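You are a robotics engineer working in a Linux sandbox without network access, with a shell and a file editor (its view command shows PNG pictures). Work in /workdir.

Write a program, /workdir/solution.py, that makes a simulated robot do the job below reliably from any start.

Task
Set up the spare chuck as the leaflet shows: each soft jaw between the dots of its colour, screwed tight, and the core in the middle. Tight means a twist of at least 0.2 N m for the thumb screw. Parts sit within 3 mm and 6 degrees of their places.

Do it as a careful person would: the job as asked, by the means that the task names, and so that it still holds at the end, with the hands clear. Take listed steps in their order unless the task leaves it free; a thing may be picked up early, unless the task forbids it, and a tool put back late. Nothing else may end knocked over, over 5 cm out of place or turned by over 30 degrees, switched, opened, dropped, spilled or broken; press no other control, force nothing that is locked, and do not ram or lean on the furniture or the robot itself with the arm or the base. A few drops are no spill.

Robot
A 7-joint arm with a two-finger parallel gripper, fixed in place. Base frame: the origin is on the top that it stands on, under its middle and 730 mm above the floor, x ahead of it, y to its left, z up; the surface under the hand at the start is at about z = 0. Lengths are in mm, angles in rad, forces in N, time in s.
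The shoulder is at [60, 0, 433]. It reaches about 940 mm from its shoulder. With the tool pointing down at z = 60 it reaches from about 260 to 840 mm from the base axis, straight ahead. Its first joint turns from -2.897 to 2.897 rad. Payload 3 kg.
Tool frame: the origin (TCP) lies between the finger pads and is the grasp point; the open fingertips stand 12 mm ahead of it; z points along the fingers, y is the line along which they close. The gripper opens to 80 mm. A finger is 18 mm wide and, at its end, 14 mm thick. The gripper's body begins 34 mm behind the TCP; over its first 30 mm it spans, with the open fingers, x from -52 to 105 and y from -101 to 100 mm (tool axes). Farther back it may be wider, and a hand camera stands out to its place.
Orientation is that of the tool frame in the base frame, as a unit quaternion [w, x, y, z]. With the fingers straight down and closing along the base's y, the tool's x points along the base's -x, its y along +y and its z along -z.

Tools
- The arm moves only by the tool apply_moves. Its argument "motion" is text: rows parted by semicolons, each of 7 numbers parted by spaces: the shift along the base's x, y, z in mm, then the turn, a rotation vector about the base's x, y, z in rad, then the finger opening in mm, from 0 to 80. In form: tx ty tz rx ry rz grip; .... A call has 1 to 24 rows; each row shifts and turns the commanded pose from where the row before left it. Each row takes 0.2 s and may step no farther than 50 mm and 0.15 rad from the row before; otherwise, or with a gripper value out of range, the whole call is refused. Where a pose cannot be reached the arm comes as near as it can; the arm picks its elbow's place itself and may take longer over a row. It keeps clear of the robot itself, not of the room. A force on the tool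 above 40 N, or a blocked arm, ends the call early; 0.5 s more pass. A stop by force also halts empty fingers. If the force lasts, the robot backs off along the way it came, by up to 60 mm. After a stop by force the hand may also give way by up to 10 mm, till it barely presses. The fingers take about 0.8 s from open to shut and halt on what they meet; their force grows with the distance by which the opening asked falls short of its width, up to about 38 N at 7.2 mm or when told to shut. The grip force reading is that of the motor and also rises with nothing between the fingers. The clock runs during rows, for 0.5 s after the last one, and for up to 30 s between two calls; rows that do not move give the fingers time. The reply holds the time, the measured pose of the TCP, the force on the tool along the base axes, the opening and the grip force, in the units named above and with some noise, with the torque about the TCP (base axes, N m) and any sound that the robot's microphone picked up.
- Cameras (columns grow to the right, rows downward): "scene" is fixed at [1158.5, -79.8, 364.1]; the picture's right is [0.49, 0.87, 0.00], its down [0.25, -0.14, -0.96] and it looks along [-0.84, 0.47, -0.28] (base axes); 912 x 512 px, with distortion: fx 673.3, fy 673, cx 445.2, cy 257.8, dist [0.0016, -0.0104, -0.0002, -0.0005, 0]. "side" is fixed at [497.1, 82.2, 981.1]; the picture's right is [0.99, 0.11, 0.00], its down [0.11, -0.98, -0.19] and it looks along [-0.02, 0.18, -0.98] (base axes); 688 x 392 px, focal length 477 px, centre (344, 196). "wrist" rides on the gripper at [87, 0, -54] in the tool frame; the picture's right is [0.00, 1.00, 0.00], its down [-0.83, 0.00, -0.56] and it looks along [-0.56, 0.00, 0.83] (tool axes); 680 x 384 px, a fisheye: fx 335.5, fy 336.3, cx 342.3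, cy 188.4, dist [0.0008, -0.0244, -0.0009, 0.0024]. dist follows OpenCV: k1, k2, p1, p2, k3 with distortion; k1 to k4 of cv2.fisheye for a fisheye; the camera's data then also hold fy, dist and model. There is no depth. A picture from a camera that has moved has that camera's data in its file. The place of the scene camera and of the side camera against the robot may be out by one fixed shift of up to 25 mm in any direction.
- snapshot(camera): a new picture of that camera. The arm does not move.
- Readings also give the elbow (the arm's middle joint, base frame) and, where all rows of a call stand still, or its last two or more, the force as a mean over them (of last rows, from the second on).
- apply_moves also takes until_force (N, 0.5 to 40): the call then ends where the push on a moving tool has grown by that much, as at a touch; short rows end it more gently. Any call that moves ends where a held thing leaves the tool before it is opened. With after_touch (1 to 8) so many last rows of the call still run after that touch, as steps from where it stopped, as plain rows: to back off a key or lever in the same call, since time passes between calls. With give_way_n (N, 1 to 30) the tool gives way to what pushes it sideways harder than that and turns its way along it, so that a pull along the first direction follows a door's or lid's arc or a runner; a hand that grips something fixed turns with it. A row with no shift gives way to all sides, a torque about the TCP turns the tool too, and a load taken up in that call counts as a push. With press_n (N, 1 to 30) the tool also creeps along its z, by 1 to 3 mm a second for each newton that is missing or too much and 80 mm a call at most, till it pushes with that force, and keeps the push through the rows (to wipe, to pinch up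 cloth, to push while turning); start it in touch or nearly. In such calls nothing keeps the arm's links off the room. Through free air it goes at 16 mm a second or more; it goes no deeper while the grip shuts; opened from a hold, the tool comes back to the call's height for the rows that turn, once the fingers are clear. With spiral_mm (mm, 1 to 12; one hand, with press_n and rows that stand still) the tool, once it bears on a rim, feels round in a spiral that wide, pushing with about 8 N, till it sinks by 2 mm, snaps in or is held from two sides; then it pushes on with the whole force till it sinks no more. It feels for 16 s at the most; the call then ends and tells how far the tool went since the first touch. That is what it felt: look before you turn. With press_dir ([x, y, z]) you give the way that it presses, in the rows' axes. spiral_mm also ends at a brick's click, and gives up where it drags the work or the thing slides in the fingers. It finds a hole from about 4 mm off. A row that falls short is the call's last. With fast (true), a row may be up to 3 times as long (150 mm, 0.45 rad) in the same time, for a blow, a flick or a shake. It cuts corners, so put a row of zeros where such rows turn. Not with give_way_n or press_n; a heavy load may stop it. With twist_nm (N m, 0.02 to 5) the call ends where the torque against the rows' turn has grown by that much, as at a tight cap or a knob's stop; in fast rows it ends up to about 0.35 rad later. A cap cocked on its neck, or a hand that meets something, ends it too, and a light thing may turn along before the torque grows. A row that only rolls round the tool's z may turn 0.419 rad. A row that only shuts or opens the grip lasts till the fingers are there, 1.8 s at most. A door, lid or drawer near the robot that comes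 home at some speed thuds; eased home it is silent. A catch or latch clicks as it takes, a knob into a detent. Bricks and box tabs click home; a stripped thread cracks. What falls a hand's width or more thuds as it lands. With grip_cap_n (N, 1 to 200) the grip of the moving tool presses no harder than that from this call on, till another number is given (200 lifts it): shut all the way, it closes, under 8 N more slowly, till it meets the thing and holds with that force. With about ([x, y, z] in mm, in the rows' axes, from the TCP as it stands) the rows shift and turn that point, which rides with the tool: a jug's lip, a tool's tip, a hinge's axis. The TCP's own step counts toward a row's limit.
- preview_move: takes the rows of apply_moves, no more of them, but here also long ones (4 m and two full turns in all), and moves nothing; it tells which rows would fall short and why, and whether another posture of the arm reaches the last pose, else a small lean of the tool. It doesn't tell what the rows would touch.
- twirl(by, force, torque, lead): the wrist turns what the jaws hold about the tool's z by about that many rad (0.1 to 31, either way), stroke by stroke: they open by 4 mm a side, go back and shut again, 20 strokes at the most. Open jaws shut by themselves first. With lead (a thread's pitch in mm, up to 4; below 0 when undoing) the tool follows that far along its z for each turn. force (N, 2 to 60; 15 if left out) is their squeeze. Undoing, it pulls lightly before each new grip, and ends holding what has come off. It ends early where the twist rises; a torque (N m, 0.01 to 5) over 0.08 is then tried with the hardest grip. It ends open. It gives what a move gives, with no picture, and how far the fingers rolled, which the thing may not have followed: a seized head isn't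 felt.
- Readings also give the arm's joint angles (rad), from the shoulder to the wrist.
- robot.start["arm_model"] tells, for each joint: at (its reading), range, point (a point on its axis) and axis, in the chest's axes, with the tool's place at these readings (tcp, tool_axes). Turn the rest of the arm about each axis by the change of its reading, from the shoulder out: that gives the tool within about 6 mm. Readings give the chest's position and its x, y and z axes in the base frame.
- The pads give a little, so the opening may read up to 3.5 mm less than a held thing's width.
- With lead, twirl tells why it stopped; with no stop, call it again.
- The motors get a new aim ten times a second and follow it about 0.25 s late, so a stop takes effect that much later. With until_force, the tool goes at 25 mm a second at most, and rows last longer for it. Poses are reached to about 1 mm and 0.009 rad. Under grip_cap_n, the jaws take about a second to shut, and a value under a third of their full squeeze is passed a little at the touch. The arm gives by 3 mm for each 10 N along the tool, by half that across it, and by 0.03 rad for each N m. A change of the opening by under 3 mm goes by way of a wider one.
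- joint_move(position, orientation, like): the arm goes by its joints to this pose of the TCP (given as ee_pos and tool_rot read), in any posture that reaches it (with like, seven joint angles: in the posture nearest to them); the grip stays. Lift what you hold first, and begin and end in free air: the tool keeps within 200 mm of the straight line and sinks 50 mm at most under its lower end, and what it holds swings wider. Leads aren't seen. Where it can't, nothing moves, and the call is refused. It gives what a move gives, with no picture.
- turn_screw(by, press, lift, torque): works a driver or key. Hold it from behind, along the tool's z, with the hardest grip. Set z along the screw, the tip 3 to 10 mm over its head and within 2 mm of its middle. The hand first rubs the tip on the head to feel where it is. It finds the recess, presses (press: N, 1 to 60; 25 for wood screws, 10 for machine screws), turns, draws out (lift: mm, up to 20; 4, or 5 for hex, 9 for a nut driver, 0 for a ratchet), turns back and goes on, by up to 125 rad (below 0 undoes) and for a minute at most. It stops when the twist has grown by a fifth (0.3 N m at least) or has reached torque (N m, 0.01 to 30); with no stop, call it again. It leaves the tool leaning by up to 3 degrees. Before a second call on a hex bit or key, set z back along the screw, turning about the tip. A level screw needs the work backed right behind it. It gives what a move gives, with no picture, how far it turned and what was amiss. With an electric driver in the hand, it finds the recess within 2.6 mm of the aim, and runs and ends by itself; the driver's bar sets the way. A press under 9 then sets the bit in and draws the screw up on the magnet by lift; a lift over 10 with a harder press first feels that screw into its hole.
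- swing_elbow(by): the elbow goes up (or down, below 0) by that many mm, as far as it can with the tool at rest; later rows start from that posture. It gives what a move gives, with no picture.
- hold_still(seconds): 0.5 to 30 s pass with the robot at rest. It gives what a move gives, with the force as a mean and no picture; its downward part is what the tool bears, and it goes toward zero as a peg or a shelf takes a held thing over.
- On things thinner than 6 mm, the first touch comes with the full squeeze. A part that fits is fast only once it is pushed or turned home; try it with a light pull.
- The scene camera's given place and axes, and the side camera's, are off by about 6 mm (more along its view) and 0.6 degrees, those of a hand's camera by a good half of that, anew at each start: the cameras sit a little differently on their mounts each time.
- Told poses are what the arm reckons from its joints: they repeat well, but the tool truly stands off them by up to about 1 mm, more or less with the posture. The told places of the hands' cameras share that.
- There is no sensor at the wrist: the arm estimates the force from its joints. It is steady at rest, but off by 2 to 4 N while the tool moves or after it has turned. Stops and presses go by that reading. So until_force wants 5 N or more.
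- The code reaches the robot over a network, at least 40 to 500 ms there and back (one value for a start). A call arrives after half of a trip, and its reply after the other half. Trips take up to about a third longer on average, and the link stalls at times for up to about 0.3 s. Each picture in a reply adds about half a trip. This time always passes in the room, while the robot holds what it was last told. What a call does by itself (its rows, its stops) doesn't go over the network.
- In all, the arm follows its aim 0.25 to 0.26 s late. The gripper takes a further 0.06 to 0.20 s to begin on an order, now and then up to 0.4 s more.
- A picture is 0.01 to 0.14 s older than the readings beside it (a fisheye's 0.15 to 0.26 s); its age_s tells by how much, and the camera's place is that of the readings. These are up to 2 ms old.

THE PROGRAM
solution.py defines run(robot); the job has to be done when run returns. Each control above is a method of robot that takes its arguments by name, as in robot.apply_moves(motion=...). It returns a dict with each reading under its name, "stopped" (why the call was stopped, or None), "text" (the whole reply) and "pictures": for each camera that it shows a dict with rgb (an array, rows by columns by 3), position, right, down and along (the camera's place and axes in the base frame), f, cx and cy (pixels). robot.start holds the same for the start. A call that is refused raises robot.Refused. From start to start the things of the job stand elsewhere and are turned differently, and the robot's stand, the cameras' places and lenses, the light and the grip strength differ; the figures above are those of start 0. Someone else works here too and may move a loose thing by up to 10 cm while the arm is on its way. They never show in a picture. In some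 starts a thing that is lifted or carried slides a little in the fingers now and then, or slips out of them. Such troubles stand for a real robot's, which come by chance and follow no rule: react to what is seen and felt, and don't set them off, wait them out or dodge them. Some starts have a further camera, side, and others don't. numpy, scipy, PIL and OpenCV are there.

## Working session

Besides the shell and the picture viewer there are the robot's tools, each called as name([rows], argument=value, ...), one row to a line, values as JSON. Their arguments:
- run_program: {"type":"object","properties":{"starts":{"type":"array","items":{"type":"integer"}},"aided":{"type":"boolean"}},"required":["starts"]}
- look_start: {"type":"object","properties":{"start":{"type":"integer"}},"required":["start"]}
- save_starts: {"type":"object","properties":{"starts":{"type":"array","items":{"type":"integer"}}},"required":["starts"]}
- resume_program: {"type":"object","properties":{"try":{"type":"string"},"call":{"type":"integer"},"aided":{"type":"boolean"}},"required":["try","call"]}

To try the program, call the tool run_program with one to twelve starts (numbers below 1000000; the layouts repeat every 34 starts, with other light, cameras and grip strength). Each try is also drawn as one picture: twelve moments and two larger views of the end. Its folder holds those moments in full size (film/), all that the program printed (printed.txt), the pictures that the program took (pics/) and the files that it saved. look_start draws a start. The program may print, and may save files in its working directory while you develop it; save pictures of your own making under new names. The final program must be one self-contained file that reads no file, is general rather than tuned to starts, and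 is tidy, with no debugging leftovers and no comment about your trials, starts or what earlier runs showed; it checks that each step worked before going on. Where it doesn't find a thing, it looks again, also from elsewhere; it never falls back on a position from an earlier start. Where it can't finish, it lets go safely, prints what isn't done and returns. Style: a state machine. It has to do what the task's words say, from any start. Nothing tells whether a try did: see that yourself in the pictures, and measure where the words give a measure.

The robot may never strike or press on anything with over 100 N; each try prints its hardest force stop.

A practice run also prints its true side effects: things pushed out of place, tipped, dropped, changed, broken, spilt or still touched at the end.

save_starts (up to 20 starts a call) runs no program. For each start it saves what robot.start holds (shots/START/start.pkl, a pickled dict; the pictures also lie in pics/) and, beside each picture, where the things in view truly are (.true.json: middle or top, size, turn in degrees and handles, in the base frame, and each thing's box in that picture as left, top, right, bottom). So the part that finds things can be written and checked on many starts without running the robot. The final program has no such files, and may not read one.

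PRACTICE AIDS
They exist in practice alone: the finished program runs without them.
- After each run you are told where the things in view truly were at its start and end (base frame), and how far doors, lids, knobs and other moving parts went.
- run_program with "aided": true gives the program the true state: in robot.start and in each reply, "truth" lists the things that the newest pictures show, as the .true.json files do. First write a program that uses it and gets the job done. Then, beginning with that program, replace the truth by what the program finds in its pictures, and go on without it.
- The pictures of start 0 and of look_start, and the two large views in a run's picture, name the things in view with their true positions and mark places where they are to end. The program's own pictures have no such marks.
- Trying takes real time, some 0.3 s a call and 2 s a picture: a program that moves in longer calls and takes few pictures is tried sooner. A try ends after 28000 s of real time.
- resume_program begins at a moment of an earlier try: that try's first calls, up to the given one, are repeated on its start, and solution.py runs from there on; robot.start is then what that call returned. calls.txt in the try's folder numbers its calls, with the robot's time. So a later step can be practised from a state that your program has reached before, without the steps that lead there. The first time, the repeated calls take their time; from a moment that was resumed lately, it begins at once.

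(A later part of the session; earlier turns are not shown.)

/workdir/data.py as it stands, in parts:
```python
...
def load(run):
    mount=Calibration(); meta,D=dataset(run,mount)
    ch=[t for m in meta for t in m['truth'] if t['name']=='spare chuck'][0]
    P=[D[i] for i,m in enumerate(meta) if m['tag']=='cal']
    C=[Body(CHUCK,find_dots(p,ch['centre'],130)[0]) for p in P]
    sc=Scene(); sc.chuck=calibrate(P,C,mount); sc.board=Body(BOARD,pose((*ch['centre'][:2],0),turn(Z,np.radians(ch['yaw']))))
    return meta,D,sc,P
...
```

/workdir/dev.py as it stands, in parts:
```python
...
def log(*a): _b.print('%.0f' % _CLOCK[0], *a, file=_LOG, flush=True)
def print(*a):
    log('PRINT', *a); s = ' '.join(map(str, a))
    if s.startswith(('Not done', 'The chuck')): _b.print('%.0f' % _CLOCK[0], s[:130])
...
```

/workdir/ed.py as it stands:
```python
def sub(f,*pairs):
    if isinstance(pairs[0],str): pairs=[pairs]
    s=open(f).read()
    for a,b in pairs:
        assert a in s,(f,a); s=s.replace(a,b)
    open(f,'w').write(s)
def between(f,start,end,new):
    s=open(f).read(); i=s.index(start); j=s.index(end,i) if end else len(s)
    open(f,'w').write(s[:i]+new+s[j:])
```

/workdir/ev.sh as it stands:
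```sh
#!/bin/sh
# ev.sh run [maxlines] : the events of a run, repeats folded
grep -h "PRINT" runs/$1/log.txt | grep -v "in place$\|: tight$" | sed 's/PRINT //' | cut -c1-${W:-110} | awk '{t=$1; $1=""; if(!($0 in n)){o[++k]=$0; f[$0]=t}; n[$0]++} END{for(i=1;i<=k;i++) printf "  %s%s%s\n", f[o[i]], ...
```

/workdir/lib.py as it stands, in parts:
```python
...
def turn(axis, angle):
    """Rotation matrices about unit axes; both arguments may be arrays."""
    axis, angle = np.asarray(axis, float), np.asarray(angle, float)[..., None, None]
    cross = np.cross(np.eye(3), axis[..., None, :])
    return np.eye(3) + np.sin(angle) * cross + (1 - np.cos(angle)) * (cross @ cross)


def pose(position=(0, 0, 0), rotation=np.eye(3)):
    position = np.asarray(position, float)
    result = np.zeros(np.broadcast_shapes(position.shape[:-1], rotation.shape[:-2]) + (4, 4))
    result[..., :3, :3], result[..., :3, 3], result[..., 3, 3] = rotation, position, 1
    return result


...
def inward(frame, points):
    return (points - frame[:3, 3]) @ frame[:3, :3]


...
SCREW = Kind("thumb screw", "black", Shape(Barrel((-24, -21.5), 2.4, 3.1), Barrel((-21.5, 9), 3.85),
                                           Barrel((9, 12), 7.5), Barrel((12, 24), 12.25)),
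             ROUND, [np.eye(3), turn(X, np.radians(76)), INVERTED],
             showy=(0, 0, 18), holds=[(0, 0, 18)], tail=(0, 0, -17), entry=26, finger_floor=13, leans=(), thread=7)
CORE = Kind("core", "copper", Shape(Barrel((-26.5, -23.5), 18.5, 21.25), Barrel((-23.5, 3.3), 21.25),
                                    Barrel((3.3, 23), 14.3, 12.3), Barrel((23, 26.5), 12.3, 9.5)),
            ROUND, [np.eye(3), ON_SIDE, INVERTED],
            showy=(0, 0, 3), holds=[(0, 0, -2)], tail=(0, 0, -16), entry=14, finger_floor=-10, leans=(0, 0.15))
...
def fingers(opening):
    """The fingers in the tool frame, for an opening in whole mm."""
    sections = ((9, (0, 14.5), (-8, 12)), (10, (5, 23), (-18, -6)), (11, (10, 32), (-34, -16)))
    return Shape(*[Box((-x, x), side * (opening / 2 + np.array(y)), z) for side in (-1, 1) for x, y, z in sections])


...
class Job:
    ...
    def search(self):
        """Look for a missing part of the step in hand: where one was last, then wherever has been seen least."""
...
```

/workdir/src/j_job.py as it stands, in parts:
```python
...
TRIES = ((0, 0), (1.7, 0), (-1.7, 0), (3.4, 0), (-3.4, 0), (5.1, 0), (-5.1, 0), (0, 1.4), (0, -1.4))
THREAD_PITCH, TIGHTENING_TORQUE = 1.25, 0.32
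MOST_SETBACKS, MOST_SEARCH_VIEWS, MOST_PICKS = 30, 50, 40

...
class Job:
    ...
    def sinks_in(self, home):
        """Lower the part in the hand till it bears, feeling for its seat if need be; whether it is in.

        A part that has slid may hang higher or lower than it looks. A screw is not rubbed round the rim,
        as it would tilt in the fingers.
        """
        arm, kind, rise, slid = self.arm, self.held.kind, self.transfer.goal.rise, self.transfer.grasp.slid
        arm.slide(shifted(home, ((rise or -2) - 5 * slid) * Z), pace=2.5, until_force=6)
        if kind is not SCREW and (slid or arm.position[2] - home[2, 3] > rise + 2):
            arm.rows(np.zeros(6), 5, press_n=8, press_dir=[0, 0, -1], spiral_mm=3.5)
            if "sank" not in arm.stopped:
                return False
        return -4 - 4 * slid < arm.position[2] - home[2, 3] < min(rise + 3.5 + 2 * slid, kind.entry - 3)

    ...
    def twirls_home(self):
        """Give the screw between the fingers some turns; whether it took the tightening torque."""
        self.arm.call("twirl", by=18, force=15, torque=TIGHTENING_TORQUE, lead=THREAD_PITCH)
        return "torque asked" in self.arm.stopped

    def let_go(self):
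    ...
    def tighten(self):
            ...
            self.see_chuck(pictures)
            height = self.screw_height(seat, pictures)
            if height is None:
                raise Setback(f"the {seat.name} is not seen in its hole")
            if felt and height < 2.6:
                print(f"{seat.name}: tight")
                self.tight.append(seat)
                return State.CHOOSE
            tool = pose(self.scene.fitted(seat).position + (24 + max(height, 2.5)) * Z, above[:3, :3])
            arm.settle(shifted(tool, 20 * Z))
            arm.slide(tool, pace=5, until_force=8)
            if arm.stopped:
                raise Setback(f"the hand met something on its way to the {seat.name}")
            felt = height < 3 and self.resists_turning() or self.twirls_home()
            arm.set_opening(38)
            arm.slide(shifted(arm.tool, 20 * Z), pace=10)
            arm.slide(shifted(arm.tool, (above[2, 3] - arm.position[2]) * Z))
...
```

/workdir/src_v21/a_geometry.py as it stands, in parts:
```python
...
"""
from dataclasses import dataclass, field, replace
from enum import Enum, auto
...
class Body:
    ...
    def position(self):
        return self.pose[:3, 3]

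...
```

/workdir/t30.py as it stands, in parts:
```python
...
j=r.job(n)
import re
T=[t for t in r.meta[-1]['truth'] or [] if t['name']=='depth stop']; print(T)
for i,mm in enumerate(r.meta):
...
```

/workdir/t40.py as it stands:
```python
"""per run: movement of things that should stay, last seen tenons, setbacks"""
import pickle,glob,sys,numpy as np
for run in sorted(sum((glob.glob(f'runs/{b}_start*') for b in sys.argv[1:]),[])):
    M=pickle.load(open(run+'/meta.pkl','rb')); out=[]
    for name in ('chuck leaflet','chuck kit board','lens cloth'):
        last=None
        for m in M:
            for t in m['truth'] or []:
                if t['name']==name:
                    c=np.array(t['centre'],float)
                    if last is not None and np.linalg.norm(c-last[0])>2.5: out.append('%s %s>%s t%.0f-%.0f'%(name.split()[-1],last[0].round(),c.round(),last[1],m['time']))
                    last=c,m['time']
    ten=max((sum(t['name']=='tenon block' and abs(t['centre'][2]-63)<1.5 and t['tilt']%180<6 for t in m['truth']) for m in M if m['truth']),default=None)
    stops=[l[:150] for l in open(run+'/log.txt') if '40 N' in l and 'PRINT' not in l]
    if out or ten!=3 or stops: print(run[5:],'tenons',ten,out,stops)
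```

```bash
cd /workdir; python3 t40.py 025; for s in $(seq 80 91); do echo "== $s"; W=90 ./ev.sh 025_start$s 8 | grep -v "set up"; done; grep -n "plan core" runs/025_start85/log.txt; awk '$1>=1300' runs/025_start85/log.txt | sed 's/  */ /g' | cut -c1-150 | grep -v "joint_move\|STATE\|seated [dtrby]" | tail -22
```

```text
025_start88 tenons 3 [] ["1085     twirl {'by': 18, 'force': 15, 'torque': 0.32, 'lead': 1.25} [516.2 160.   98.8] F [0.3 1.3 1.3] Tz -0.1 w 24.8 [ 0.71  0.57 -0.28  2.36  0.58"]
== 80
  265 pick: lifting was stopped: stopped in row 9: the held thing left the tool; the command
== 81
== 82
== 83
  105 insert: a move was stopped: the held thing left the tool; the commanded pose is now th
  1101 pick: lifting was stopped: stopped in row 8: the held thing left the tool; the comman
== 84
  580 pick: lifting was stopped: stopped in row 1: the held thing left the tool; the command
  1148 pick: lifting was stopped: stopped in row 9: the held thing left the tool; the comman
== 85
  278 insert: a move was stopped: the held thing left the tool; the commanded pose is now th
  780 insert: the thumb screw at red does not go in
  1254 pick: lifting was stopped: stopped in row 9: the held thing left the tool; the comman
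  1305 the core has slid in the fingers
  1330 insert: the core does not go in
== 86
== 87
  344 pick: lifting was stopped: stopped in row 8: the held thing left the tool; the command
== 88
  238 approach: the red soft jaw is not seen where it was
== 89
  420 the thumb screw has slid in the fingers
== 90
== 91
  229 insert: a move was stopped: the held thing left the tool; the commanded pose is now th
  268 pick: lifting was stopped: stopped in row 9: the held thing left the tool; the command x2
742:1237   plan core [839.27 270.1   34.5 ] up 1.00 pitch 20 place 20 core rise 0 open 54 $1.8 cpu 1.9
794:1282   plan core [825.05 266.62  34.5 ] up 1.00 pitch -20 place 20 core rise 0 open 54 $1.4 cpu 0.7
1334 chuck [569.31 189.39 0. ] moved [-0.06 -0.06 0. ] 0.03 met 0.83
1334 in hand [ 1.96 -0.01 8.06] -> [1.97 0.06 8.27] turn [ 0. -0.17 -0. ]
1336 apply_moves {'until_force': 10} [571. 188.2 131.1] F [ 0.1 1.2 -2.5] Tz -0.05 w 41.8 
1337 apply_moves [571.1 188.7 125.7] F [ 0.1 1.1 -2.4] Tz -0.08 w 41.8 
1338 apply_moves [571.6 188.1 126.2] F [ 1.4 1.2 -3.4] Tz -0.09 w 41.8 
1341 apply_moves {'until_force': 6} [571.2 188.8 107.1] F [-1. 0.3 -2.8] Tz 0.15 w 41.8 stopped in row 11: the force on the tool changed by as much as
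1348 apply_moves {'press_n': 8, 'press_dir': [0, 0, -1], 'spiral_mm': 3.5} [571.2 186.2 106.7] F [ 1.1 2.1 -2.9] Tz 0.0 w 41.8 stopped in row 5: it sa
1349 apply_moves [571.2 186.2 106.7] F [-0.2 0.5 -0.2] Tz 0.06 w 52.0 
1350 apply_moves [577. 182.4 125.2] F [-1.6 -1.4 -0.4] Tz -0.16 w 52.0 
1351 apply_moves [589. 175. 168.3] F [-0.7 0.2 -1. ] Tz 0.07 w 52.0 
1354 snap 98
1354 chuck [569.46 189.28 0. ] moved [ 0.14 -0.12 0. ] 0.01 met 0.83
1354 seated core () ('q0.75 s190', array([ 0.32, -1.33, 0.04]))
1354 PRINT core: in place
1356 snap 99
1361 snap 100
1366 snap 101
1366 chuck [569.59 189.62 0. ] moved [0.14 0.34 0. ] -0.01 met 0.88
1366 seated core () ('q0.77 s207', array([-0.04, -1.43, 0.03]))
1368 apply_moves [572.4 185.1 196.6] F [ 2.1 -1.3 -1.1] Tz 0.16 w 60.9 
1369 apply_moves [571.6 184.2 230.5] F [ 3.5 -0.2 -1.1] Tz 0.42 w 60.9 
1369 PRINT The chuck is set up.
```

```bash
cd /workdir; awk '$1>=1300 && $1<=1334' runs/025_start85/log.txt | sed 's/  */ /g' | cut -c1-150 | grep -v "joint_move\|STATE\|seated [dtrby]" | tail -14; echo;  awk '$1>=1060 && $1<=1112' runs/025_start88/log.txt | sed 's/  */ /g' | grep -v "STATE\|None" | cut -c1-290 | tail -16; cat > t42.py <<'E'
import pickle,glob,numpy as np,re
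from lib import *
out=[]
for run in sorted(glob.glob('runs/02[1-9]_start*')):
    M=pickle.load(open(run+'/meta.pkl','rb')); T={t['name']:t for t in M[-1]['truth']}
    L=[l for l in open(run+'/log.txt') if 'seated core' in l and 'array' in l]
    if not L: continue
    est=np.array([float(x) for x in re.search(r'array\(\[(.*)\]',L[-1]).group(1).split(',')])
    c=T['spare chuck']; f=pose((*c['centre'][:2],0),turn(Z,np.radians(c['yaw'])))
    d=inward(f,np.array(T['round mould core']['centre'],float))[:2]
    out.append((np.linalg.norm(est[:2]),np.linalg.norm(d),run[5:]))
out.sort(reverse=True); print(len(out),[(round(float(a),1),round(float(b),1),c) for a,b,c in out[:10]], 'max true',max(o[1] for o in out))
E
python3 t42.py
```

```text
1305 PRINT the core has slid in the fingers
1307 in hand [ 0.79 -0. 4.61] -> [ 1.96 -0.01 8.06] turn [ 0.13 -1.18 -0.06]
1309 apply_moves {'until_force': 10} [570.5 189.2 130.8] F [-0.7 -0.9 -4. ] Tz 0.22 w 41.8 
1309 apply_moves [570.4 188.9 126.6] F [ 0.9 -2. -4. ] Tz 0.36 w 41.8 
1310 apply_moves [569.8 189.2 125.4] F [-0.6 -2.6 -4.5] Tz 0.29 w 41.8 
1313 apply_moves {'until_force': 6} [569.9 189.2 107.1] F [-0.4 1.6 -3.3] Tz -0.06 w 41.8 stopped in row 10: the force on the tool changed by as much 
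1330 apply_moves {'press_n': 8, 'press_dir': [0, 0, -1], 'spiral_mm': 3.5} [572.2 187.1 107. ] F [-5.3 -0.3 8.2] Tz -0.29 w 41.8 
1330 PRINT insert: the core does not go in
1331 apply_moves [573. 188.7 122.6] F [ 0.1 1.1 -6.3] Tz -0.48 w 41.8 
1332 apply_moves [570.6 188.8 159.4] F [ 1. 0.4 -5.1] Tz -0.25 w 41.8 
1334 snap 97
1334 TRUE in hand round mould core [ 0.86 -0.15 8.48] tilt 1
1334 chuck [569.31 189.39 0. ] moved [-0.06 -0.06 0. ] 0.03 met 0.83
1334 in hand [ 1.96 -0.01 8.06] -> [1.97 0.06 8.27] turn [ 0. -0.17 -0. ]

1085 twirl {'by': 18, 'force': 15, 'torque': 0.32, 'lead': 1.25} [516.2 160. 98.8] F [0.3 1.3 1.3] Tz -0.1 w 24.8 [ 0.71 0.57 -0.28 2.36 0.58 0.28 1.31] the force on the tool passed its limit at 40 N (the readings are from after the stop); the commanded pose is n
1087 apply_moves [516.3 159.9 98.8] F [1. 1. 1.2] Tz -0.05 w 37.5 
1088 apply_moves [515.8 159.9 118.6] F [0.3 1.3 0.4] Tz -0.16 w 37.5 
1089 apply_moves [515.6 159.6 167.5] F [1.9 3.6 0.3] Tz -0.16 w 37.5 
1092 joint_move [517.1 159.5 168. ] F [-0.4 1.6 -1.8] Tz -0.15 w 37.5 [ 0.32 0.34 0.01 2.44 -0.01 0.36 -0.44] 
1093 snap 63
1093 chuck [570.29 189.65 0. ] moved [-0.04 -0.21 0. ] 0.0 met 0.65
1093 seated thumb screw at yellow (np.float64(0.0),) ('q0.68 s43', array([-0.24, -0.36, 0.15]))
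1093 seated thumb screw at yellow (np.float64(2.25),) ('q0.69 s44', array([ 0.8 , -0. , 1.72]))
1093 seated thumb screw at yellow (np.float64(4.5),) ('q0.65 s38', array([1.5 , 0.18, 3.96]))
1093 seated thumb screw at yellow (np.float64(6.75),) ('q0.48 s14', array([0.28, 0.09, 6.53]))
1095 apply_moves [517.4 159.8 123.8] F [-0.8 -0.5 1.2] Tz -0.08 w 37.5 
1097 apply_moves {'until_force': 8} [517.5 159.3 102.9] F [-0.2 1.8 -0.2] Tz 0.01 w 37.5 
1098 apply_moves [517. 160.4 103.1] F [-1.6 4.2 -0.5] Tz -0.02 w 24.4 
1101 apply_moves {'twist_nm': 0.35} [517.2 159.9 103. ] F [-1.6 -1.5 0.5] Tz 0.12 w 24.4 
55 [(1.4, 2.0, '025_start85'), (1.3, 1.0, '021_start50'), (1.1, 2.2, '022_start36'), (1.1, 1.4, '024_start71'), (0.8, 1.4, '025_start91'), (0.8, 0.0, '023_start56'), (0.8, 1.0, '022_start41'), (0.8, 0.0, '022_start59'), (0.7, 1.0, '022_start43'), (0.7, 1.4, '024_start69')] max true 2.23606797749979
```

```bash
cd /workdir; grep -n "twirl" -B1 runs/025_start88/log.txt | tail -9 | sed 's/  */ /g' | cut -c1-150; python3 - <<'E'
import glob,re,collections
rows=[]
for f in glob.glob('runs/02[3-5]*/log.txt'):
    L=open(f).read().split('\n')
    for i,l in enumerate(L):
        if ' twirl ' in l:
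            z=lambda s: float(re.search(r'\[([^\]]*)\] F',s).group(1).split()[2])
            k='40N' if '40 N' in l else 'torque' if 'torque asked' in l else 'ran' if l.rstrip().endswith(']') else l.split(']')[-1][:60]
            rows.append((k,z(L[i-1]),z(l)))
import numpy as np
for k in set(r[0] for r in rows):
    a=np.array([r[1:] for r in rows if r[0]==k]); print(k,len(a),'start',np.percentile(a[:,0],[0,10,50,90,100]).round(1),'end',np.percentile(a[:,1],[0,10,50,90,100]).round(1),'drop',np.percentile(a[:,0]-a[:,1],[0,50,100]).round(1))
E
```

```text
--
572-952 apply_moves {'until_force': 8} [516.6 159.4 110. ] F [ 0. -0.6 0.6] Tz 0.14 w 38.4 
573:1016 twirl {'by': 18, 'force': 15, 'torque': 0.32, 'lead': 1.25} [516.3 159.5 104.9] F [-0.8 0.3 1. ] Tz -0.02 w 38.9 [ 0.74 0.56 -0.3 2.37 0.59 0
--
590-1034 apply_moves {'twist_nm': 0.35} [517.1 159.9 103.4] F [0.9 0.7 1.3] Tz 0.0 w 24.6 
591:1085 twirl {'by': 18, 'force': 15, 'torque': 0.32, 'lead': 1.25} [516.2 160. 98.8] F [0.3 1.3 1.3] Tz -0.1 w 24.8 [ 0.71 0.57 -0.28 2.36 0.58 0.28
--
606-1101 apply_moves {'twist_nm': 0.35} [517.2 159.9 103. ] F [-1.6 -1.5 0.5] Tz 0.12 w 24.4 
607:1128 twirl {'by': 18, 'force': 15, 'torque': 0.32, 'lead': 1.25} [516.3 159.6 101.8] F [1.7 0.9 1.2] Tz -0.09 w 38.4 [ 0.81 0.58 -0.36 2.35 0.69 0
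  it turns too hard, or the strokes slip, at about 0.28 N m 1 start [103.9 103.9 103.9 103.9 103.9] end [102.5 102.5 102.5 102.5 102.5] drop [1.4 1.4 1.4]
ran 217 start [102.7 104.4 107.4 109.7 110.3] end [ 98.5 101.  103.9 106.4 108.4] drop [-3.6  3.6  5.4]
40N 1 start [103.4 103.4 103.4 103.4 103.4] end [98.8 98.8 98.8 98.8 98.8] drop [4.6 4.6 4.6]
  it turns too hard, or the strokes slip, at about 0.29 N m 3 start [103.  103.1 103.4 103.7 103.8] end [102.6 102.7 103.2 104.2 104.5] drop [-0.7  0.2  0.4]
torque 93 start [102.3 103.  103.5 104.  105.2] end [101.4 102.6 103.3 104.2 107. ] drop [-4.   0.2  1.4]
  it turns too hard, or the strokes slip, at about 0.30 N m 2 start [103.2 103.4 104.3 105.2 105.4] end [103.2 103.4 104.  104.7 104.9] drop [0.  0.2 0.5]
```

```bash
cd /workdir; for f in $(grep -l "turns too hard" runs/02[1-5]*/log.txt); do echo $f; grep "twirl\|twist_nm\|tight$" $f | sed 's/  */ /g; s/{[^}]*}//; s/F \[[^]]*\]//; s/w [0-9.]* \[[^]]*\]//' | cut -c1-120 | grep -A3 "too hard" | head -7; done; grep -h "turns too hard" runs/02*/log.txt | head -1 | sed 's/.*\]//'; grep -h "it turns too hard" runs/025*/calls.txt | head -2 | cut -c1-400
```

```text
runs/021_start65/log.txt
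853 twirl  [570.9 249.2 103.6]  Tz -0.32  it turns too hard, or the strokes slip, at about 0.31 N m
870 apply_moves  [570.4 249.1 103.4]  Tz -0.06 w 24.5 stopped in row 6: the torque grew by the amount asked; the command
876 PRINT thumb screw at red: tight
984 twirl  [516.6 158.1 105.5]  Tz -0.2  
runs/022_start40/log.txt
858 twirl  [470.2 351.1 102.2]  Tz 0.08  it turns too hard, or the strokes slip, at about 0.31 N m
875 apply_moves  [470. 350.7 103.4]  Tz 0.1 w 24.1 
948 twirl  [469.9 350.1 104.8]  Tz 0.17  
968 apply_moves  [470.2 350.7 102.3]  Tz -0.08 w 24.3 stopped in row 12: the torque grew by the amount asked; the comman
runs/024_start70/log.txt
1188 twirl  [ 380. -351. 103.2]  Tz 0.77  it turns too hard, or the strokes slip, at about 0.29 N m
1207 apply_moves  [ 379.9 -350.7 103.4]  Tz 0.04 w 24.4 stopped in row 12: the torque grew by the amount asked; the comm
1214 PRINT thumb screw at red: tight
runs/024_start71/log.txt
584 twirl  [523. 259.1 103.2]  Tz -0.12  it turns too hard, or the strokes slip, at about 0.30 N m
603 apply_moves  [522.7 259.8 103.6]  Tz 0.03 w 24.1 stopped in row 9: the torque grew by the amount asked; the commande
609 PRINT thumb screw at blue: tight
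718 twirl  [470.4 350.9 105.8]  Tz -0.16  
runs/025_start80/log.txt
1074 twirl  [466.9 209.2 102.6]  Tz -0.28  it turns too hard, or the strokes slip, at about 0.29 N m
1092 apply_moves  [467.1 209.5 103.8]  Tz -0.04 w 24.5 
1120 twirl  [467.5 209.1 104.5]  Tz -0.11  it turns too hard, or the strokes slip, at about 0.29 N m
1135 apply_moves  [466.5 209.5 103.7]  Tz -0.04 w 24.2 
1200 twirl  [467.3 208.3 105.3]  Tz -0.39  the twist at the wrist rose to the torque asked for
1207 PRINT thumb screw at yellow: tight
runs/025_start88/log.txt
565 twirl  [622.5 159.8 104.9]  Tz -0.05  it turns too hard, or the strokes slip, at about 0.30 N m
584 apply_moves  [622.7 159.9 102.7]  Tz 0.27 w 24.4 
643 twirl  [622.4 159.1 105.6]  Tz -0.11  
662 apply_moves  [622.3 159. 103.8]  Tz -0.03 w 24.4 
runs/025_start90/log.txt
804 twirl  [570.1 151.1 102.5]  Tz -0.05  it turns too hard, or the strokes slip, at about 0.28 N m
820 apply_moves  [570.2 150.5 103.6]  Tz -0.04 w 24.4 
883 twirl  [570.7 150.4 104.3]  Tz 0.05  the twist at the wrist rose to the torque asked for
893 PRINT thumb screw at red: tight
  it turns too hard, or the strokes slip, at about 0.29 N m
```

```bash
cd /workdir; cat > t43.py <<'E'
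"""tightening sequences: outcome of each action and the true turn of the screw"""
import pickle,glob,re,sys,numpy as np,collections
seqs=[]
for run in sorted(sum((glob.glob(f'runs/{b}_start*') for b in sys.argv[1:]),[])):
    M=pickle.load(open(run+'/meta.pkl','rb')); cur=None; xy=None
    L=open(run+'/log.txt').read().split('\n')
    for i,l in enumerate(L):
        if 'STATE' in l:
            if cur: seqs.append((run[5:],cur))
            cur=[] if 'tighten' in l else None
            if cur is not None:
                nx=next((m for m in L[i:] if ' twirl ' in m or 'twist_nm' in m),None)
                xy=np.array(re.search(r'\[([^\]]*)\] F',nx).group(1).split()[:2],float) if nx else None
        elif cur is not None and xy is not None:
            if ' snap ' in l:
                T=[t for t in M[int(l.split()[-1])]['truth'] if t['name']=='thumb screw' and np.linalg.norm(t['centre'][:2]-xy)<6]
                cur.append((int(T[0]['centre'][2]),int(T[0]['yaw'])) if T else None)
            elif ' twirl ' in l: cur.append('T!' if 'torque asked' in l else 'T~'+l.split('about ')[-1][:4] if 'too hard' in l else 'T40' if '40 N' in l else 'T')
            elif 'twist_nm' in l: cur.append('R!' if 'torque grew' in l else 'R')
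c=collections.Counter(' '.join(x for x in s if isinstance(x,str)) for _,s in seqs); print(len(seqs),c.most_common(7))
for r,s in seqs:
    a=[x for x in s if isinstance(x,str)]
    if any('~' in x for x in a) or len(a)>4 or any('!' in x for x in a[:-1]): print(r,' '.join(x if isinstance(x,str) else '%d/%d'%x if x else '?' for x in s))
E
python3 t43.py 022 023 024 025
```

```text
136 [('T T R T!', 103), ('T R T R T!', 10), ('T R T R T R!', 3), ('T T T!', 3), ('T T R!', 2), ('T T R T R!', 2), ('T T R T R T R T R!', 2)]
022_start34 84/28 T 81/80 R T 77/107 R T! 77/10
022_start35 84/149 T 81/-162 R T 77/-143 R T 77/126 R T! 77/125
022_start36 84/140 T 81/-170 R T 77/-142 R T 77/120 R T 77/116 R! 77/116
022_start40 84/-45 T 81/2 T 77/49 R T~0.31 77/-60 R T 77/-69 R! 77/-70
022_start40 84/12 T 81/59 R T 77/85 R T! 77/-9
022_start41 84/-45 T 81/4 R T 77/21 R T! 77/-68
022_start45 84/-35 T 81/13 T 77/60 R T! 77/-53 T 77/-56 R! 77/-59
023_start34 84/23 T 81/71 R T 77/101 R T! 77/1
023_start48 84/-12 T 81/38 R T 77/56 R T! 77/-35
023_start54 84/11 T 81/60 R T 77/74 R T! 77/-7
023_start56 84/34 T 81/82 R T 77/96 R T 77/11 R! 77/11
023_start56 84/-33 T 81/15 R T 77/29 R T 77/-55 R! 77/-55
023_start57 84/30 T 81/75 T 77/122 R T 77/6 R! 77/6
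024_start68 84/30 T 81/79 R T 77/106 R T! 77/8
024_start69 84/-60 T 81/-12 R T 77/6 R T 77/-83 R! 77/-83
024_start70 84/-126 T 81/-7 R T 78/110 R T! 77/-141
024_start70 84/-82 T 81/-32 T 77/16 R T~0.29 77/-101 R! 77/-102
024_start71 84/-48 T 81/1 T 77/50 R T~0.30 77/-67 R! 77/-68
024_start74 84/-38 T 81/12 T 77/61 R T 77/-62 R T 77/-63 R T 77/-64 R! 77/-64
025_start80 84/-8 T 81/39 T 77/85 R T~0.29 77/-30 R T~0.29 77/-26 R T! 77/-31
025_start82 84/-34 T 81/16 T 77/66 R T 77/-55 R! 77/-55
025_start84 84/30 T 81/162 R T 78/-68 R T! 77/12
025_start86 84/25 T 81/74 T 77/123 R T 77/2 R T 77/-2 R T 77/-3 R! 77/-4
025_start88 84/-68 T 81/-19 T 77/30 T~0.30 77/-89 R T 77/-93 R T! 77/-95
025_start88 84/-1 T 81/48 R T40 78/-75 R T! 77/-18
025_start90 84/55 T 81/-177 T 78/-47 R T~0.28 77/37 R T! 77/36
025_start90 84/-19 T 81/30 R T 77/49 R T! 77/-38
```

```bash
cd /workdir; cat > e1.py <<'E'
from ed import *
sub('src/a_geometry.py','from dataclasses import','import re\nfrom dataclasses import')
sub('src/j_job.py','''        return "torque asked" in self.arm.stopped
''','''        slipped_at = re.search(r"too hard.* ([\\d.]+) N m", self.arm.stopped)
        return "torque asked" in self.arm.stopped or bool(slipped_at) and float(slipped_at[1]) > TORQUE_NEEDED + 0.06
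''')
sub('src/j_job.py','''THREAD_PITCH, TIGHTENING_TORQUE = 1.25, 0.32
''','''THREAD_PITCH, TORQUE_NEEDED, TIGHTENING_TORQUE = 1.25, 0.2, 0.32
''')
sub('src/j_job.py','(24 + max(height, 2.5))','(24 + max(height, 3.5))')
sub('src/j_job.py','''        A part that has slid may hang higher or lower than it looks. A screw is not rubbed round the rim,
        as it would tilt in the fingers.
''','''        A part that has slid may hang higher or lower than it looks, so it is felt in too; but the core has room to
        spare. A screw is not rubbed round the rim, as it would tilt in the fingers.
''')
sub('src/j_job.py','''        if kind is not SCREW and (slid or arm.position[2] - home[2, 3] > rise + 2):
''','''        high = arm.position[2] - home[2, 3] > rise + 2 + 3 * (kind is CORE)
        if kind is not SCREW and (high or slid and kind is not CORE):
''')
E
python3 e1.py; ./build.sh dev.py; python3 - <<'E'
import re
print(re.search(r"too hard.* ([\d.]+) N m","it turns too hard, or the strokes slip, at about 0.29 N m")[1])
E
grep -n "def sinks_in" -A16 src/j_job.py
```

```text
0.29
262:    def sinks_in(self, home):
263-        """Lower the part in the hand till it bears, feeling for its seat if need be; whether it is in.
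264-
265-        A part that has slid may hang higher or lower than it looks, so it is felt in too; but the core has room to
266-        spare. A screw is not rubbed round the rim, as it would tilt in the fingers.
267-        """
268-        arm, kind, rise, slid = self.arm, self.held.kind, self.transfer.goal.rise, self.transfer.grasp.slid
269-        arm.slide(shifted(home, ((rise or -2) - 5 * slid) * Z), pace=2.5, until_force=6)
270-        high = arm.position[2] - home[2, 3] > rise + 2 + 3 * (kind is CORE)
271-        if kind is not SCREW and (high or slid and kind is not CORE):
272-            arm.rows(np.zeros(6), 5, press_n=8, press_dir=[0, 0, -1], spiral_mm=3.5)
273-            if "sank" not in arm.stopped:
274-                return False
275-        return -4 - 4 * slid < arm.position[2] - home[2, 3] < min(rise + 3.5 + 2 * slid, kind.entry - 3)
276-
277-    def offset_of_mouth(self, seat, picture):
278-        """How far the hole that a screw must enter lies beside its thread; the jaw has some play."""
```

```bash
cd /workdir; cat > e1.py <<'E'
from ed import *
sub('src/j_job.py','''        high = arm.position[2] - home[2, 3] > rise + 2 + 3 * (kind is CORE)
''','''        high = arm.position[2] - home[2, 3] > rise + 2
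''')
E
python3 e1.py; ./build.sh dev.py; python3 -c "import lib"
```

```text
(no output)
```

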